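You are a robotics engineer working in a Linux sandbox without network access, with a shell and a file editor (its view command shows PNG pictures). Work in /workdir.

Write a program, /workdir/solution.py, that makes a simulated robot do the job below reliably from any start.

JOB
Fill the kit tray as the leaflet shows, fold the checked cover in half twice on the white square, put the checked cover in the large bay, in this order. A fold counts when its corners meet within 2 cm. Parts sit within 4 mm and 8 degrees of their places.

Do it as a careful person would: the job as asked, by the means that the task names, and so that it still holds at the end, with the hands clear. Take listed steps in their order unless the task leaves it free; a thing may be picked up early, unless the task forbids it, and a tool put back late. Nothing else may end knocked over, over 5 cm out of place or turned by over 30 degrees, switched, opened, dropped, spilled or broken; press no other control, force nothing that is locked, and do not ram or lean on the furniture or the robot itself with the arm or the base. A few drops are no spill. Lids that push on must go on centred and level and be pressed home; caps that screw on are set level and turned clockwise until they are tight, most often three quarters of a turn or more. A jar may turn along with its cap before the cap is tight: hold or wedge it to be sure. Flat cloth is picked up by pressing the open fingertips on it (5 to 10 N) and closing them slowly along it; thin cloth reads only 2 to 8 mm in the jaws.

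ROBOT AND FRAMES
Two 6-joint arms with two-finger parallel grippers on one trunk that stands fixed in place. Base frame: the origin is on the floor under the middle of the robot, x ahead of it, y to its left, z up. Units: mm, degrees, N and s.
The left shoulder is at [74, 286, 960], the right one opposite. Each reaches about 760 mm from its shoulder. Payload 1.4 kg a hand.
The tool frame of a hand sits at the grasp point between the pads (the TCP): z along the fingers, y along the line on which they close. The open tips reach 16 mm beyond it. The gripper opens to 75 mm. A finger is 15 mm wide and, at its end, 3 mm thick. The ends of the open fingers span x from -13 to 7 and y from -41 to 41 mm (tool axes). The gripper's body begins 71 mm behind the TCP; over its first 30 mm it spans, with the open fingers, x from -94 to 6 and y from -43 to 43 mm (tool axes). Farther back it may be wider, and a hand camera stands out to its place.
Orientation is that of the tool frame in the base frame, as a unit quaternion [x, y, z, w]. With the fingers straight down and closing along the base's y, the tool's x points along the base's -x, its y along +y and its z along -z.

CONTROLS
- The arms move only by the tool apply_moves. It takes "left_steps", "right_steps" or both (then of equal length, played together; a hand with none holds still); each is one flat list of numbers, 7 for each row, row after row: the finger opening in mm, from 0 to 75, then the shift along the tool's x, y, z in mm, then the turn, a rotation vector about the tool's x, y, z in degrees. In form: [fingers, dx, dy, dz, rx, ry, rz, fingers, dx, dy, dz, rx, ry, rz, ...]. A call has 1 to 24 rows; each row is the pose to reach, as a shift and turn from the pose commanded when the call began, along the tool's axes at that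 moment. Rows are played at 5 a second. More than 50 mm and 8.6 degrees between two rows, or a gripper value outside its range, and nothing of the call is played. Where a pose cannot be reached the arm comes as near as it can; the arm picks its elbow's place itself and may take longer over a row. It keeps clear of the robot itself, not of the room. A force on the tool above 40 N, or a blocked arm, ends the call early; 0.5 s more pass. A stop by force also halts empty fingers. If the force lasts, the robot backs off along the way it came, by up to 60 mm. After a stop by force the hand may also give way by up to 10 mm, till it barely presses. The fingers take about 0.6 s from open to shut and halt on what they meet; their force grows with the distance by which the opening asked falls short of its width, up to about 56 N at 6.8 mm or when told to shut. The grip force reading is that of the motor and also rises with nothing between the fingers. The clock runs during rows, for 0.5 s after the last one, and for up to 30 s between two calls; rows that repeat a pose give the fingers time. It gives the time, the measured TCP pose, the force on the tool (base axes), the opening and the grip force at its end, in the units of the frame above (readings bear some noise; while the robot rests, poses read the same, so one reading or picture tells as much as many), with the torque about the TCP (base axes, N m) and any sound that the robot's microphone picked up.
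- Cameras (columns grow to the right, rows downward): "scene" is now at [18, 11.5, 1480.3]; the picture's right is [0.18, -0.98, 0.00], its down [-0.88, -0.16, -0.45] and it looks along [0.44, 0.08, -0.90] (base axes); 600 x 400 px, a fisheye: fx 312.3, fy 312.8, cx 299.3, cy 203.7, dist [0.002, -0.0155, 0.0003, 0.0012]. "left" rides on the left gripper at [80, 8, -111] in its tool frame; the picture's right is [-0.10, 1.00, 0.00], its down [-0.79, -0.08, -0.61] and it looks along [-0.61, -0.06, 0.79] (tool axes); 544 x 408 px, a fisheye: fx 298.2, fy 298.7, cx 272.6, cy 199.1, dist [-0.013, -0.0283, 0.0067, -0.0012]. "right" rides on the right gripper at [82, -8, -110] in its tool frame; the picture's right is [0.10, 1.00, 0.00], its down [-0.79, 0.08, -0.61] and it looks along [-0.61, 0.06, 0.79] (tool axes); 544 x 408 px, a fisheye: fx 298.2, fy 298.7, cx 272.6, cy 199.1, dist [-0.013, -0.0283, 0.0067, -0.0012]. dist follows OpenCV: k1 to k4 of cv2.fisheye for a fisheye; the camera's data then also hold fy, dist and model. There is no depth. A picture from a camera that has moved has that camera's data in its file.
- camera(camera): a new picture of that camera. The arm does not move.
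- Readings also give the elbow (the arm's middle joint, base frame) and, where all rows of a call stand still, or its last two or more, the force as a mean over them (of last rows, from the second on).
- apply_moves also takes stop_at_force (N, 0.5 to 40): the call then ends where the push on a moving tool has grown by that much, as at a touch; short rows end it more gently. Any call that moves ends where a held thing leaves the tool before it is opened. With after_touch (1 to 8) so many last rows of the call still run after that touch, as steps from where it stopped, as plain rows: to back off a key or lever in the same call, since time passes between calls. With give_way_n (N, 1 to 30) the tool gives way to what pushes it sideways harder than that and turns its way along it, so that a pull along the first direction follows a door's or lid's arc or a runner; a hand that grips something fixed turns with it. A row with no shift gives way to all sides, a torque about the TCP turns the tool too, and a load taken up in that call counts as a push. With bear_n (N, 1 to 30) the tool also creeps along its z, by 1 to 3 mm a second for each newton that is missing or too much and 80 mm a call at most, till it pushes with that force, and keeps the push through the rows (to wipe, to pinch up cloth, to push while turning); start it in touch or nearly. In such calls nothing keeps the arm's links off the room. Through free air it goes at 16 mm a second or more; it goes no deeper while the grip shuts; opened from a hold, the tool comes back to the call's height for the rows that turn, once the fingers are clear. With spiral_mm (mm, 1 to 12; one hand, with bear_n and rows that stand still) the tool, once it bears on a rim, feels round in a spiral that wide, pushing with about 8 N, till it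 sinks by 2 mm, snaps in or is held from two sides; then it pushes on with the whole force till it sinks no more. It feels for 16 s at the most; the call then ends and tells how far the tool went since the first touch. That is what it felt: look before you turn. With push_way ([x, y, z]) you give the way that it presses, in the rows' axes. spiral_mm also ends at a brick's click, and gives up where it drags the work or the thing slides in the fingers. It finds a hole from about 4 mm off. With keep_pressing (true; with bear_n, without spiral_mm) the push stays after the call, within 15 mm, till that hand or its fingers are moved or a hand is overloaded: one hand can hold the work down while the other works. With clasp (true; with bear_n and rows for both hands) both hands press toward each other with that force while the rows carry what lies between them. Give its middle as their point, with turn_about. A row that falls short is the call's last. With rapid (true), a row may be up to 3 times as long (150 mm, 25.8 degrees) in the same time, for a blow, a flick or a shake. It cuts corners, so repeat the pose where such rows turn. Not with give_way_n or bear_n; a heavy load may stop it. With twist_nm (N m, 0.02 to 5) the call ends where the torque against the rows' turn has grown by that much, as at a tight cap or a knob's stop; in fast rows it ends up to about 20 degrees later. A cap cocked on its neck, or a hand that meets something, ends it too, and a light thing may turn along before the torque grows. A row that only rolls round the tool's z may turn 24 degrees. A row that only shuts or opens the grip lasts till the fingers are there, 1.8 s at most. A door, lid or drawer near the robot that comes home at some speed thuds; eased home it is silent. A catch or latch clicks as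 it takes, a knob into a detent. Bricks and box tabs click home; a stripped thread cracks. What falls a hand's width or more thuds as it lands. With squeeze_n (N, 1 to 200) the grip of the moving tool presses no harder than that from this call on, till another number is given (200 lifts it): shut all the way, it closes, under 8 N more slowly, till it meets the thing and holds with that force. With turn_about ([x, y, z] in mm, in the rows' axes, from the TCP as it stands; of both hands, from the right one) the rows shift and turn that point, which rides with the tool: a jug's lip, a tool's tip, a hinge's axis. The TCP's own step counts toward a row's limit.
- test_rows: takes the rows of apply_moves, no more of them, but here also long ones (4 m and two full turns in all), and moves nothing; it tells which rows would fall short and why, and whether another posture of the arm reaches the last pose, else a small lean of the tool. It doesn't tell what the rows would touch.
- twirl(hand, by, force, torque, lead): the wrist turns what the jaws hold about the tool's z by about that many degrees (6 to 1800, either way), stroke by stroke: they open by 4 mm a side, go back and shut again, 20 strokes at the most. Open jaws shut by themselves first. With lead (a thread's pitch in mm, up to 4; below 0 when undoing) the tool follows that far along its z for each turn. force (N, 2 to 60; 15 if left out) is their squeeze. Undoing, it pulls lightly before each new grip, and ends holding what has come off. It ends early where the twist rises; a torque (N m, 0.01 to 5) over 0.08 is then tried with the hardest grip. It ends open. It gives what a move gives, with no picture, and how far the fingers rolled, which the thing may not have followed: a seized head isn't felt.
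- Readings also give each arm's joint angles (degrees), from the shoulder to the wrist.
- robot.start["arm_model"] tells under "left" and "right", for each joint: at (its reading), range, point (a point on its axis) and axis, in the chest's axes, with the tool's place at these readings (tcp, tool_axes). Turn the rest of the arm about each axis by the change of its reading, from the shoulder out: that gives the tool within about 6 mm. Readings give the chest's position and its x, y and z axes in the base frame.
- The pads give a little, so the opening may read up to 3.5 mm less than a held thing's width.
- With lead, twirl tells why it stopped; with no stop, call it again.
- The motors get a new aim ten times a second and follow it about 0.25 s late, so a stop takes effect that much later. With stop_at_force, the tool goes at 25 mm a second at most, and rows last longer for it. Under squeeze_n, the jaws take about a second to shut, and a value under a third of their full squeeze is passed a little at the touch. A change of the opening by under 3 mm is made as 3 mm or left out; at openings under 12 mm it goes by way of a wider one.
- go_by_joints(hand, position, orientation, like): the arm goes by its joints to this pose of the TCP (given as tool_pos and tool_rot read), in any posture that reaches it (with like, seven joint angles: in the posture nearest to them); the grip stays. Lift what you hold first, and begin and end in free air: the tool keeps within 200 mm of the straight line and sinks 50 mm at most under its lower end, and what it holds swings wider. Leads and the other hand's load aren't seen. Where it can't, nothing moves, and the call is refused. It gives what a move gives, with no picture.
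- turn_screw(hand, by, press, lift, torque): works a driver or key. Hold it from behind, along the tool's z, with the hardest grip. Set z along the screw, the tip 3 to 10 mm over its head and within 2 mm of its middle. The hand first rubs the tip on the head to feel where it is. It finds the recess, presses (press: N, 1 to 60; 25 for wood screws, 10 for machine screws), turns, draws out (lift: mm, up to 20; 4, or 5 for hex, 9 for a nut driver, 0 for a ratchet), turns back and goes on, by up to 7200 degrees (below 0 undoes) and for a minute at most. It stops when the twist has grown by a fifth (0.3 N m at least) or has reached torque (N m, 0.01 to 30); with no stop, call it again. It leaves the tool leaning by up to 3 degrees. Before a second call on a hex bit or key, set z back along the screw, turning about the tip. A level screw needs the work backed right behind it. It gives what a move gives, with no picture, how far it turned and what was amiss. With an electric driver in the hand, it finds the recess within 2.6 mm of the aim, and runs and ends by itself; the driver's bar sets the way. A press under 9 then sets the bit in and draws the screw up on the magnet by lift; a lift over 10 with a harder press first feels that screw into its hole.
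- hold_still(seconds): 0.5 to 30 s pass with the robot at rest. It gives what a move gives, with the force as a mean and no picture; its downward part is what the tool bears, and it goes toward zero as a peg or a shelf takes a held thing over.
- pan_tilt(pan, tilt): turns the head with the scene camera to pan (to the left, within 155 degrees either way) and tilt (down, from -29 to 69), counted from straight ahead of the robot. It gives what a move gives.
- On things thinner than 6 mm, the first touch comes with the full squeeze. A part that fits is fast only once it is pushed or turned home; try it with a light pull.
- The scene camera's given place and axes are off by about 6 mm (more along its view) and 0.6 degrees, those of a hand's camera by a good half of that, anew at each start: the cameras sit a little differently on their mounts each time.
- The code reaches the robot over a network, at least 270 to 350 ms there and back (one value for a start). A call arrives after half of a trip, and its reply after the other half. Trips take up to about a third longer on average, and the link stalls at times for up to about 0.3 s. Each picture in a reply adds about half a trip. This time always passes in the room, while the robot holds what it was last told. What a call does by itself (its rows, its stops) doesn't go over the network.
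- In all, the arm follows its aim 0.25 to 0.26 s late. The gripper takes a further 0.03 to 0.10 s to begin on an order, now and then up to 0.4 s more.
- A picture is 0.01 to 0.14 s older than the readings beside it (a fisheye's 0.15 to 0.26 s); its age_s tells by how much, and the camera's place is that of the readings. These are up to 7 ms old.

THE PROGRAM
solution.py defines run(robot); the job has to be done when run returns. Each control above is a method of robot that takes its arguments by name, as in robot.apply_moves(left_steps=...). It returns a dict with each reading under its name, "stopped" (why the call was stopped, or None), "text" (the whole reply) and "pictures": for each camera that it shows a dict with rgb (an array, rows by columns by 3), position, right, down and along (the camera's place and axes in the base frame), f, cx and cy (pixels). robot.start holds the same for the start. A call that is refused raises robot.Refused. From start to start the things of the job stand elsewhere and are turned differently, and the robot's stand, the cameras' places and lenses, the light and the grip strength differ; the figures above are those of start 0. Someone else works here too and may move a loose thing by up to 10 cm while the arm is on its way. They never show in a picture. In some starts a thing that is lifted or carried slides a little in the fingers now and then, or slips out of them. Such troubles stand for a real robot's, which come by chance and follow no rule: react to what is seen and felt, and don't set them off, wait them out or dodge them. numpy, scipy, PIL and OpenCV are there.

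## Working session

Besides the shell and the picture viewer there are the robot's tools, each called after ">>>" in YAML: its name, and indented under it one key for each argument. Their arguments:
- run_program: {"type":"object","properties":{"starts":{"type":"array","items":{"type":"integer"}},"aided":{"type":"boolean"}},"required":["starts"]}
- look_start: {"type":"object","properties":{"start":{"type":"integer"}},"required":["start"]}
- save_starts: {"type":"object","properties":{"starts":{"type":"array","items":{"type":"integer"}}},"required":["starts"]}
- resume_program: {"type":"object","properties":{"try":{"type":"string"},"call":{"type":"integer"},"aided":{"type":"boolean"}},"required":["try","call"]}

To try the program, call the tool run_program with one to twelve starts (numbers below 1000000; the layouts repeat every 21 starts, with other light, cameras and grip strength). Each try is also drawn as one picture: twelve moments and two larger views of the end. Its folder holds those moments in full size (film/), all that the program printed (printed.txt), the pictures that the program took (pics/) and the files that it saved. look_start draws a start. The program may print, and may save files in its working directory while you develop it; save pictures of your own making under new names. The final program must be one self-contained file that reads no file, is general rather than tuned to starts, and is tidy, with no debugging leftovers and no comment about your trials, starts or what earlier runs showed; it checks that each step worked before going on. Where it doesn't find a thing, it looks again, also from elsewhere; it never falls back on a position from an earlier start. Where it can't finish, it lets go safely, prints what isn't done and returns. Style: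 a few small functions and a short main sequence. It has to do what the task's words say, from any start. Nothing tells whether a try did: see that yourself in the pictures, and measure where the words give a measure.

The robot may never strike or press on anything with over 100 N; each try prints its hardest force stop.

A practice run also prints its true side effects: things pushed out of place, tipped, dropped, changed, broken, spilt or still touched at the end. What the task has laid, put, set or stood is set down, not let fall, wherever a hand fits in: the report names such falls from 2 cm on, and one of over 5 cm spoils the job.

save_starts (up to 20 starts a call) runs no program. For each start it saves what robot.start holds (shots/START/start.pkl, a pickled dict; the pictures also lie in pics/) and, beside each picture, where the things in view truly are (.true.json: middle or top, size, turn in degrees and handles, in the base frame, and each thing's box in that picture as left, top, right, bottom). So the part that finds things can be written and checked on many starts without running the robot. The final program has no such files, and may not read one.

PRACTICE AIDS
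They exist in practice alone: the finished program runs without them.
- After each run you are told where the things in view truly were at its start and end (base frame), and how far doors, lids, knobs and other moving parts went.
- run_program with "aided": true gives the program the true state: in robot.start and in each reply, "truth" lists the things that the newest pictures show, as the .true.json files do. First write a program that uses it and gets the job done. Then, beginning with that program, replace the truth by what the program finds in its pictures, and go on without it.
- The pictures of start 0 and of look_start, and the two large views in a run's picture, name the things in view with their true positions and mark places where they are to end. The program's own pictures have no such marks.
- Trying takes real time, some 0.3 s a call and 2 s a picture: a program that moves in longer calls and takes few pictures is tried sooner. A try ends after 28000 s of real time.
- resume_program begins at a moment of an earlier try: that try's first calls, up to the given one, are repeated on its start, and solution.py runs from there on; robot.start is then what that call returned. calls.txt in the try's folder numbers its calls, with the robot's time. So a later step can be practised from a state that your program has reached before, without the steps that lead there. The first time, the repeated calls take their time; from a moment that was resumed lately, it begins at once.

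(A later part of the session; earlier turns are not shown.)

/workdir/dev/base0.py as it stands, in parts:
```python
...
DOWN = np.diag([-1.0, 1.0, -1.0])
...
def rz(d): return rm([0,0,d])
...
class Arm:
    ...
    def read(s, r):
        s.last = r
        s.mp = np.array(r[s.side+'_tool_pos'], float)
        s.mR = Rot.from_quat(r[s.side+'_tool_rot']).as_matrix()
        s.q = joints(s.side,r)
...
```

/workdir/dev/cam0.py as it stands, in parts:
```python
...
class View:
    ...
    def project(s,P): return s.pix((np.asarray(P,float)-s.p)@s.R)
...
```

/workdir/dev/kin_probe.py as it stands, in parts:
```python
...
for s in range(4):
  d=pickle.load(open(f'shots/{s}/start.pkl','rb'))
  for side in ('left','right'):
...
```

View /workdir/m.png

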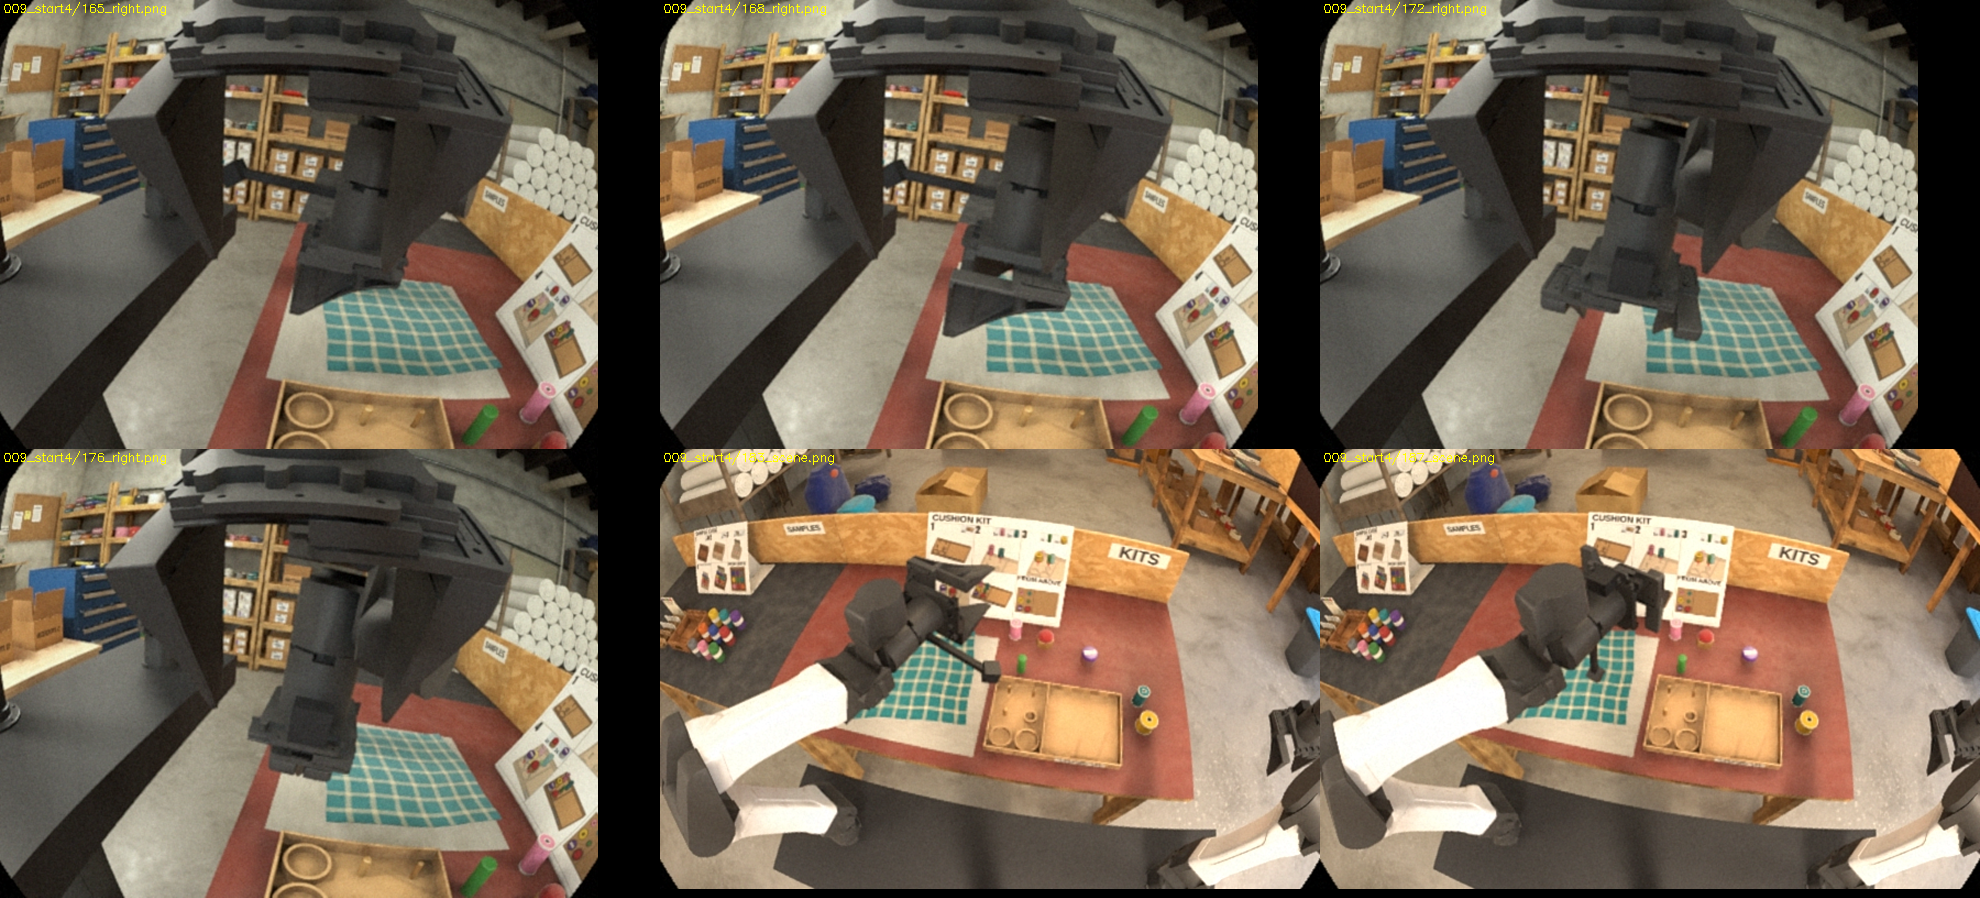

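```bash
cd /workdir && sed -n '/def dump/,$p' solution.py && python3 - <<'E'
import pickle
L=pickle.load(open('runs/009_start4/log.pkl','rb'))
for l in L: print({k:(v if k not in('pic','truth','R','mR') else '.') for k,v in l.items()})
E
cat runs/009_start4/printed.txt | tail -30; ls runs/009_start4/pics
```

```text
def dump(): pickle.dump(LOG,open('log.pkl','wb'))
def test(A,p,R):
    flat=[75.,*map(float,A.R.T@(np.array(p)-A.p)),*map(float,rv(A.R.T@R))]
    return A.robot.test_rows(**{A.side+'_steps':flat})
def run(robot):
    L, R = Arm(robot,'left'), Arm(robot,'right')
    L.jump([350,200,900], DOWN); R.jump([250,-520,1000], DOWN)
    print(test(L,[300,200,800],DOWN)); print(test(L,[200,200,800],DOWN)); print(test(L,[700,200,800],DOWN))
    for yaw in (0,-90):
      for y in (100,340):
        for z in (690,720,756,800,850,900):
            lo,hi=100,350
            for _ in range(6):
                m=(lo+hi)/2; r=test(L,[m,y,z],rz(yaw)@DOWN)
                if 'short' in r['text'] and 'no row' not in r['text'].lower() : lo=m; why=r['text']
                else: hi=m
            print(yaw,y,z,hi,why[:200].replace('\n',' '))
    L.go([330,100,860],DOWN,w=0)
    R.go([330,-60,1000],rz(90)@ry(-35)@DOWN,w=75); R.hold(1); R.snap()
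    L.go(L.p,w=75); L.hold(1); R.snap()
    L.go([330,100,860],rz(-90)@DOWN,w=75); L.hold(1); R.snap()
    L.go(L.p,w=0); L.hold(1); R.snap()
    R.go([250,-520,1000], DOWN)
    robot.pan_tilt(pan=10,tilt=55)
    L.go([420,100,1150],rz(-20)@ry(-90)@rz(90)@DOWN,w=75); L.hold(1); LOG.append(dict(pic=robot.camera(camera='scene')['pictures']['scene'],mp=L.mp,mR=L.mR))
    L.go([420,100,1150],rz(-20)@ry(-90)@DOWN,w=75); L.hold(1); LOG.append(dict(pic=robot.camera(camera='scene')['pictures']['scene'],mp=L.mp,mR=L.mR))
    dump()
{'tag': '', 'side': 'right', 'pic': '.', 'truth': '.', 'p': array([ 330.,  -60., 1000.]), 'R': '.', 'mp': array([325.5, -67.4, 998.3]), 'mR': '.', 'q': array([33.6,  4.6, 97.5, 57.4, 27.6, 50.3]), 'w': 75.0}
{'tag': '', 'side': 'right', 'pic': '.', 'truth': '.', 'p': array([ 330.,  -60., 1000.]), 'R': '.', 'mp': array([325.5, -67.4, 998.3]), 'mR': '.', 'q': array([33.6,  4.6, 97.5, 57.4, 27.6, 50.3]), 'w': 75.0}
{'tag': '', 'side': 'right', 'pic': '.', 'truth': '.', 'p': array([ 330.,  -60., 1000.]), 'R': '.', 'mp': array([325.5, -67.4, 998.3]), 'mR': '.', 'q': array([33.6,  4.6, 97.5, 57.4, 27.6, 50.3]), 'w': 75.0}
{'tag': '', 'side': 'right', 'pic': '.', 'truth': '.', 'p': array([ 330.,  -60., 1000.]), 'R': '.', 'mp': array([325.5, -67.4, 998.3]), 'mR': '.', 'q': array([33.6,  4.6, 97.5, 57.4, 27.6, 50.3]), 'w': 75.0}
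{'pic': '.', 'mp': array([ 422.5,   99.9, 1141.7]), 'mR': '.'}
{'pic': '.', 'mp': array([ 419.6,  101.3, 1145. ]), 'mR': '.'}
0 340 756 205.46875 left hand would fall short: row 1 (row 1: the arm would meet the robot's body; short by 6.0 mm and 0.0 degrees; no clear posture reaches the last pose from here; it does with the tool turned by [-11.0
0 340 800 201.5625 left hand would fall short: row 1 (row 1: the arm would meet the robot's body; short by 41.0 mm and 0.0 degrees; another posture of the arm reaches the last pose)
0 340 850 213.28125 left hand would fall short: row 1 (row 1: the arm would meet the robot's body; short by 12.0 mm and 0.0 degrees; another posture of the arm reaches the last pose)
0 340 900 197.65625 left hand would fall short: row 1 (row 1: the arm would meet the robot's body; short by 12.0 mm and 0.0 degrees; another posture of the arm reaches the last pose)
-90 100 690 193.75 left hand would fall short: row 1 (row 1: the arm would meet the robot's body; short by 62.0 mm and 19.0 degrees; no clear posture reaches the last pose from here; it does with the tool turned by [0.0
-90 100 720 221.09375 left hand would fall short: row 1 (row 1: the arm would meet the robot's body; short by 18.0 mm and 6.0 degrees; another posture of the arm reaches the last pose)
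-90 100 756 228.90625 left hand would fall short: row 1 (row 1: the arm would meet the robot's body; short by 4.0 mm and 2.0 degrees; no clear posture reaches the last pose from here; it does with the tool turned by [0.0, 
-90 100 800 228.90625 left hand would fall short: row 1 (row 1: the arm would meet the robot's body; short by 4.0 mm and 2.0 degrees; no clear posture reaches the last pose from here; it does with the tool turned by [0.0, 
-90 100 850 209.375 left hand would fall short: row 1 (row 1: the arm would meet the robot's body; short by 4.0 mm and 2.0 degrees; no clear posture reaches the last pose from here)
-90 100 900 103.90625 left hand would fall short: row 1 (row 1: the arm would meet the robot's body; short by 4.0 mm and 2.0 degrees; no clear posture reaches the last pose from here)
-90 340 690 193.75 left hand would fall short: row 1 (row 1: the arm would meet the robot's body; short by 67.0 mm and 20.0 degrees; no clear posture reaches the last pose from here; it does with the tool turned by [0.0
-90 340 720 221.09375 left hand would fall short: row 1 (row 1: the arm would meet the robot's body; short by 19.0 mm and 6.0 degrees; another posture of the arm reaches the last pose)
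-90 340 756 228.90625 left hand would fall short: row 1 (row 1: the arm would meet the robot's body; short by 5.0 mm and 2.0 degrees; no clear posture reaches the last pose from here; it does with the tool turned by [0.0, 
-90 340 800 228.90625 left hand would fall short: row 1 (row 1: the arm would meet the robot's body; short by 4.0 mm and 2.0 degrees; no clear posture reaches the last pose from here; it does with the tool turned by [0.0, 
-90 340 850 209.375 left hand would fall short: row 1 (row 1: the arm would meet the robot's body; short by 5.0 mm and 2.0 degrees; no clear posture reaches the last pose from here)
-90 340 900 193.75 left hand would fall short: row 1 (row 1: the arm would meet the robot's body; short by 3.0 mm and 1.0 degrees; no clear posture reaches the last pose from here; it does with the tool turned by [0.0, 
l go t 57.4 [330. 100. 860.] err [-5.9  7.9  2. ] [ 0.7  0.9 -1.6] F [-1.7, 0.8, -0.3] dq [ 0.3 -0.9  1.   1.   0.2 -1.9] w 0.0 
r go t 60.6 [ 330.  -60. 1000.] err [ -7.1 -10.3  -4. ] [-1.8  1.4 -1.8] F [-1.0, -0.2, -1.5] dq [-0.3 -1.2  1.6  1.1 -1.3 -1.4] w 75.0 
r hold t 62.5 [ 330.  -60. 1000.] err [-4.5 -7.4 -1.7] [-1.2  0.5 -0.9] F [-1.8, -1.9, -1.3] dq [-0.2 -1.   1.1  0.7 -0.9 -0.5] w 75.0 
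l go t 64.7 [330. 100. 860.] err [-4.8  5.8  1.9] [ 0.6  0.6 -0.7] F [-0.7, 1.2, 0.5] dq [ 0.2 -0.8  0.9  0.7  0.2 -0.9] w 75.0 
l hold t 66.6 [330. 100. 860.] err [-4.6  5.6  1.9] [ 0.5  0.6 -0.7] F [-1.4, 1.6, -0.5] dq [ 0.2 -0.8  0.8  0.7  0.2 -0.9] w 75.0 
l go t 70.4 [330. 100. 860.] err [-1.8  4.4 -5.8] [1.3 1.1 2.8] F [2.3, -1.3, 0.4] dq [ 0.5  1.5 -0.6  0.8  0.2  2.2] w 75.0 
l hold t 72.2 [330. 100. 860.] err [ 0.3  3.6 -5. ] [1.1 0.9 1. ] F [1.3, -1.4, -0.2] dq [ 0.5  1.3 -0.6  0.5  0.1  0.5] w 75.0 
l go t 74.3 [330. 100. 860.] err [ 0.2  3.6 -5. ] [1.1 0.9 1. ] F [0.7, -1.5, -1.5] dq [ 0.4  1.3 -0.5  0.5  0.1  0.5] w 0.0 
l hold t 76.1 [330. 100. 860.] err [ 0.1  3.5 -5. ] [1.1 0.9 1. ] F [1.6, -0.3, 0.2] dq [ 0.4  1.3 -0.5  0.5  0.1  0.5] w 0.0 
r go t 80.0 [ 250. -520. 1000.] err [ 1.1  6.7 -1.7] [ 0.6 -1.1  1.4] F [-2.0, 1.3, -0.6] dq [ 0.5 -1.4  1.8 -0.8  1.2  0.8] w 75.0 
l go t 86.6 [ 420.  100. 1150.] err [ -0.7  -4.9 -10.8] [ 2.7  0.9 -2.3] F [1.7, -0.8, 0.3] dq [ 0.4  0.8 -0.3  1.3 -2.7 -2.1] w 74.5 
l hold t 88.5 [ 420.  100. 1150.] err [ 2.5 -0.1 -8.3] [ 1.3  1.3 -0.3] F [0.8, -0.1, -0.5] dq [ 0.4  0.6 -0.2  1.3 -0.7 -0.7] w 74.5 
l go t 92.4 [ 420.  100. 1150.] err [-1.1  0.  -6.6] [-1.6  0.6 -0.3] F [-0.5, 0.4, -0.9] dq [ 0.4 -0.2  1.7 -1.3 -0.7  1.7] w 74.5 
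l hold t 94.2 [ 420.  100. 1150.] err [-0.4  1.3 -5. ] [-0.6  0.2 -0. ] F [0.0, 0.7, -0.5] dq [ 0.4 -0.2  1.4 -1.1 -0.4  0.7] w 74.5 
000_left.json
000_left.png
000_right.json
000_right.png
000_scene.json
000_scene.png
165_right.json
165_right.png
168_right.json
168_right.png
172_right.json
172_right.png
176_right.json
176_right.png
183_scene.json
183_scene.png
187_scene.json
187_scene.png
```

```bash
cd /workdir && python3 - <<'E'
import pickle,sys,cv2,numpy as np
sys.path.insert(0,'dev')
from cam0 import View
from base0 import *
L=pickle.load(open('runs/009_start4/log.pkl','rb'))
ims=[]
# rectify onto tool planes
def plane(v,mp,mR,ax,off):
    res=0.4
    A,Z=np.meshgrid(np.arange(-130,130,res),np.arange(-200,40,res))
    P=np.zeros(A.shape+(3,)); P[...,ax]=A; P[...,2]=Z; P[...,1-ax]=off
    uv=v.project(P@mR.T+mp).astype(np.float32)
    im=cv2.remap(v.rgb,uv[...,0],uv[...,1],cv2.INTER_CUBIC)
    im=np.clip((im/255.)**0.6*255,0,255).astype(np.uint8).copy()
    for a in range(-120,121,20):
        x=int((a+130)/res); cv2.line(im,(x,0),(x,im.shape[0]),(255,255,0) if a==0 else (0,160,255),1); cv2.putText(im,str(a),(x+1,12),0,0.4,(255,255,255),1)
    for z in range(-200,40,20):
        y=int((z+200)/res); cv2.line(im,(0,y),(im.shape[1],y),(255,255,0) if z==0 else (0,160,255),1); cv2.putText(im,str(z),(1,y-1),0,0.4,(255,255,255),1)
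    return im
p0=np.array([330,100,860.])
ims.append(plane(View(L[0]['pic']),p0+[-5.9,7.9,2],DOWN,0,0))
ims.append(plane(View(L[1]['pic']),p0+[-4.6,5.6,1.9],DOWN,0,-37))
ims.append(plane(View(L[2]['pic']),p0+[0.3,3.6,-5],rz(-90)@DOWN,1,0))
ims.append(plane(View(L[3]['pic']),p0+[0.3,3.6,-5],rz(-90)@DOWN,1,0))
ims.append(plane(View(L[4]['pic']),L[4]['mp'],L[4]['mR'],0,0))
ims.append(plane(View(L[5]['pic']),L[5]['mp'],L[5]['mR'],1,0))
im=np.vstack([np.hstack(ims[:3]),np.hstack(ims[3:])])
cv2.imwrite('m.png',im[...,::-1])
E
```

```text
(no output)
```

View /workdir/m.png

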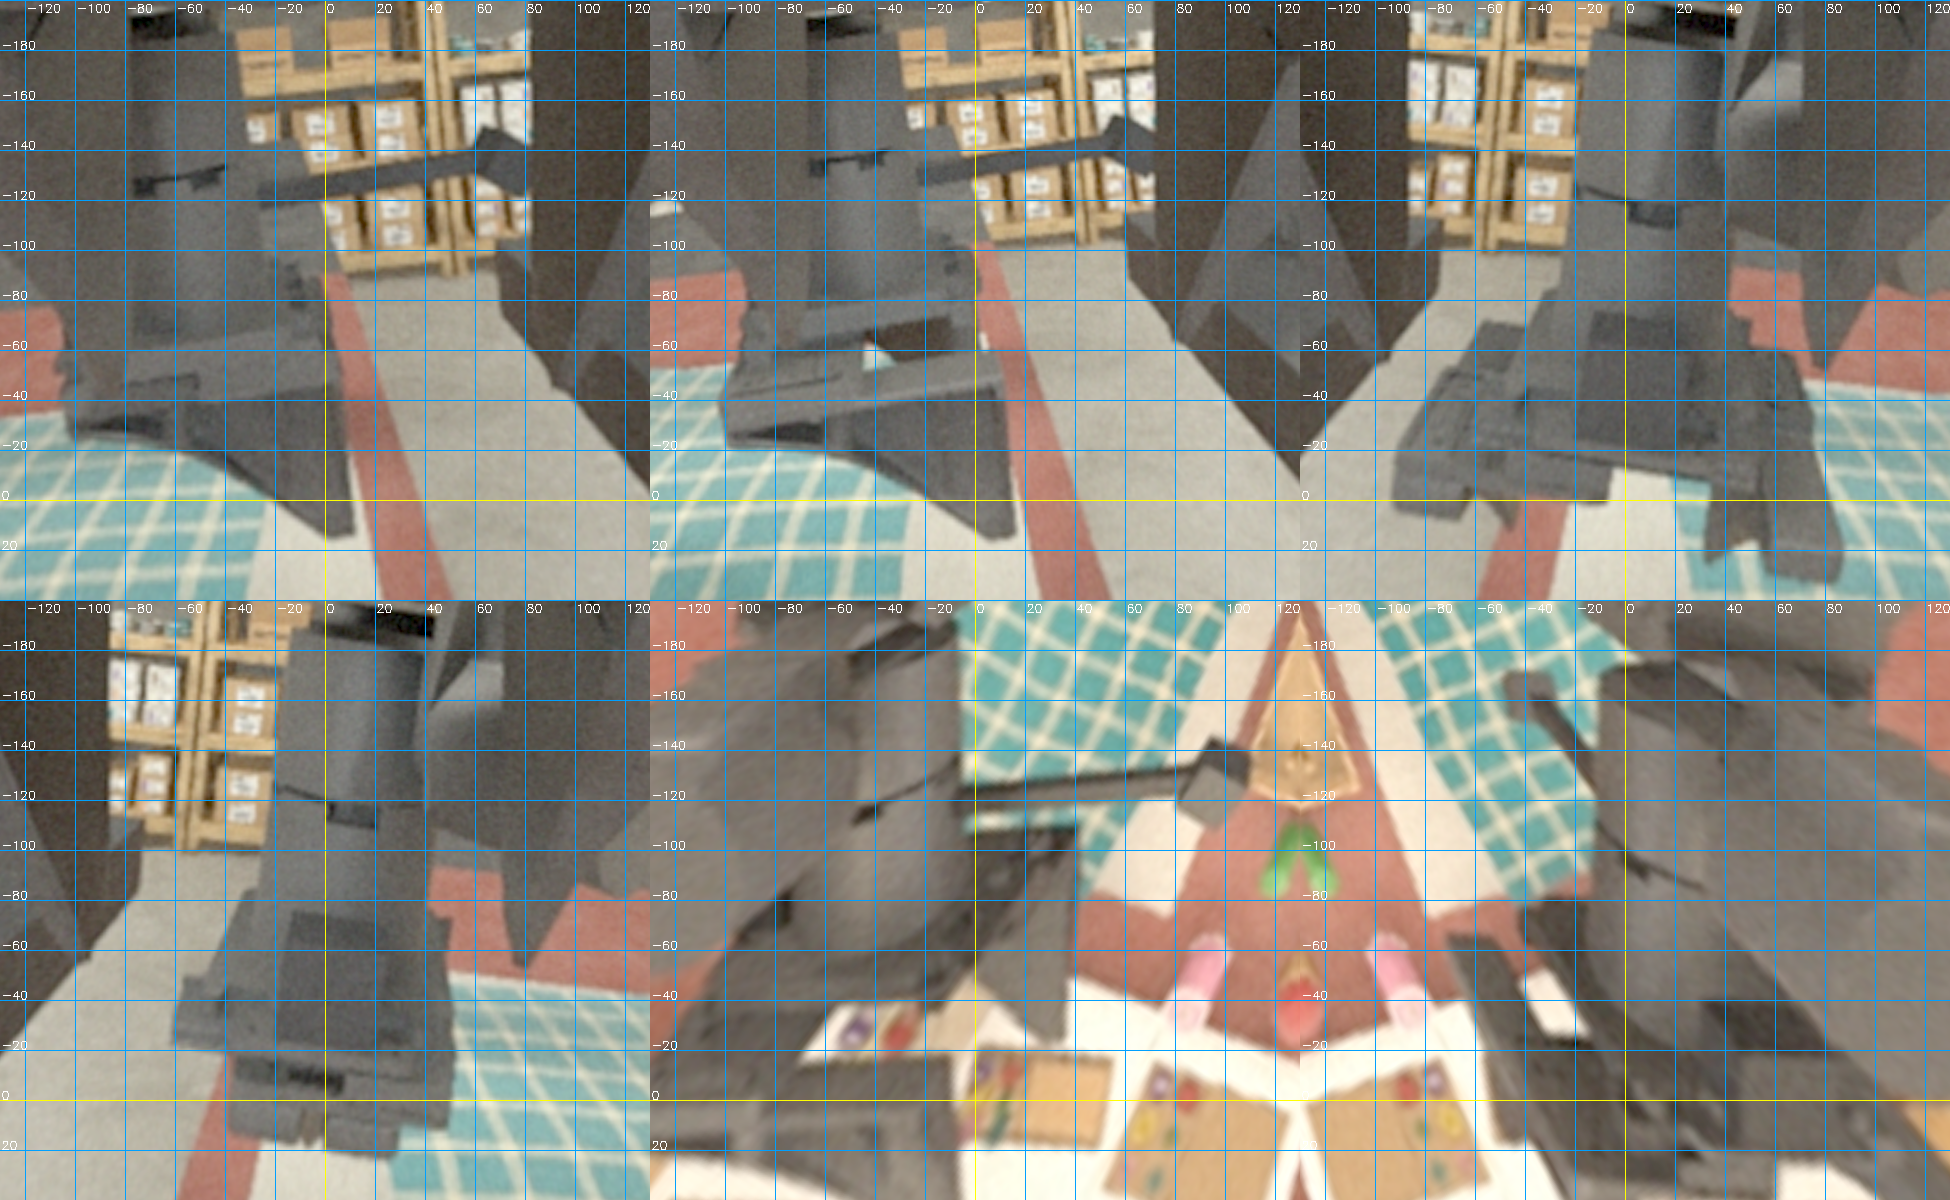

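```bash
cd /workdir && python3 - <<'E'
import pickle,sys,cv2,numpy as np
sys.path.insert(0,'dev')
from cam0 import View
from base0 import *
ims=[]
def plane(v,mp,mR,off):
    res=0.25
    A,Z=np.meshgrid(np.arange(-100,100,res),np.arange(-90,30,res))
    P=np.zeros(A.shape+(3,)); P[...,1]=A; P[...,2]=Z; P[...,0]=off
    uv=v.project(P@mR.T+mp).astype(np.float32)
    im=cv2.remap(v.rgb,uv[...,0],uv[...,1],cv2.INTER_CUBIC)
    im=np.clip((im/255.)**0.6*255,0,255).astype(np.uint8).copy()
    for a in range(-100,101,10):
        x=int((a+100)/res); cv2.line(im,(x,0),(x,im.shape[0]),(255,255,0) if a==0 else (0,160,255),1); cv2.putText(im,str(a),(x+1,12),0,0.35,(255,255,255),1)
    for z in range(-90,30,10):
        y=int((z+90)/res); cv2.line(im,(0,y),(im.shape[1],y),(255,255,0) if z==0 else (0,160,255),1); cv2.putText(im,str(z),(1,y-1),0,0.4,(255,255,255),1)
    return im
for s in (0,1,2):
  S=pickle.load(open(f'shots/{s}/start.pkl','rb')); row=[]
  for side in('left','right'):
    row.append(plane(View(S['pictures'][side]),np.array(S[side+'_tool_pos']),Rot.from_quat(S[side+'_tool_rot']).as_matrix(),6))
  ims.append(np.hstack(row))
cv2.imwrite('m.png',np.vstack(ims)[...,::-1])
E
```

```text
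(no output)
```

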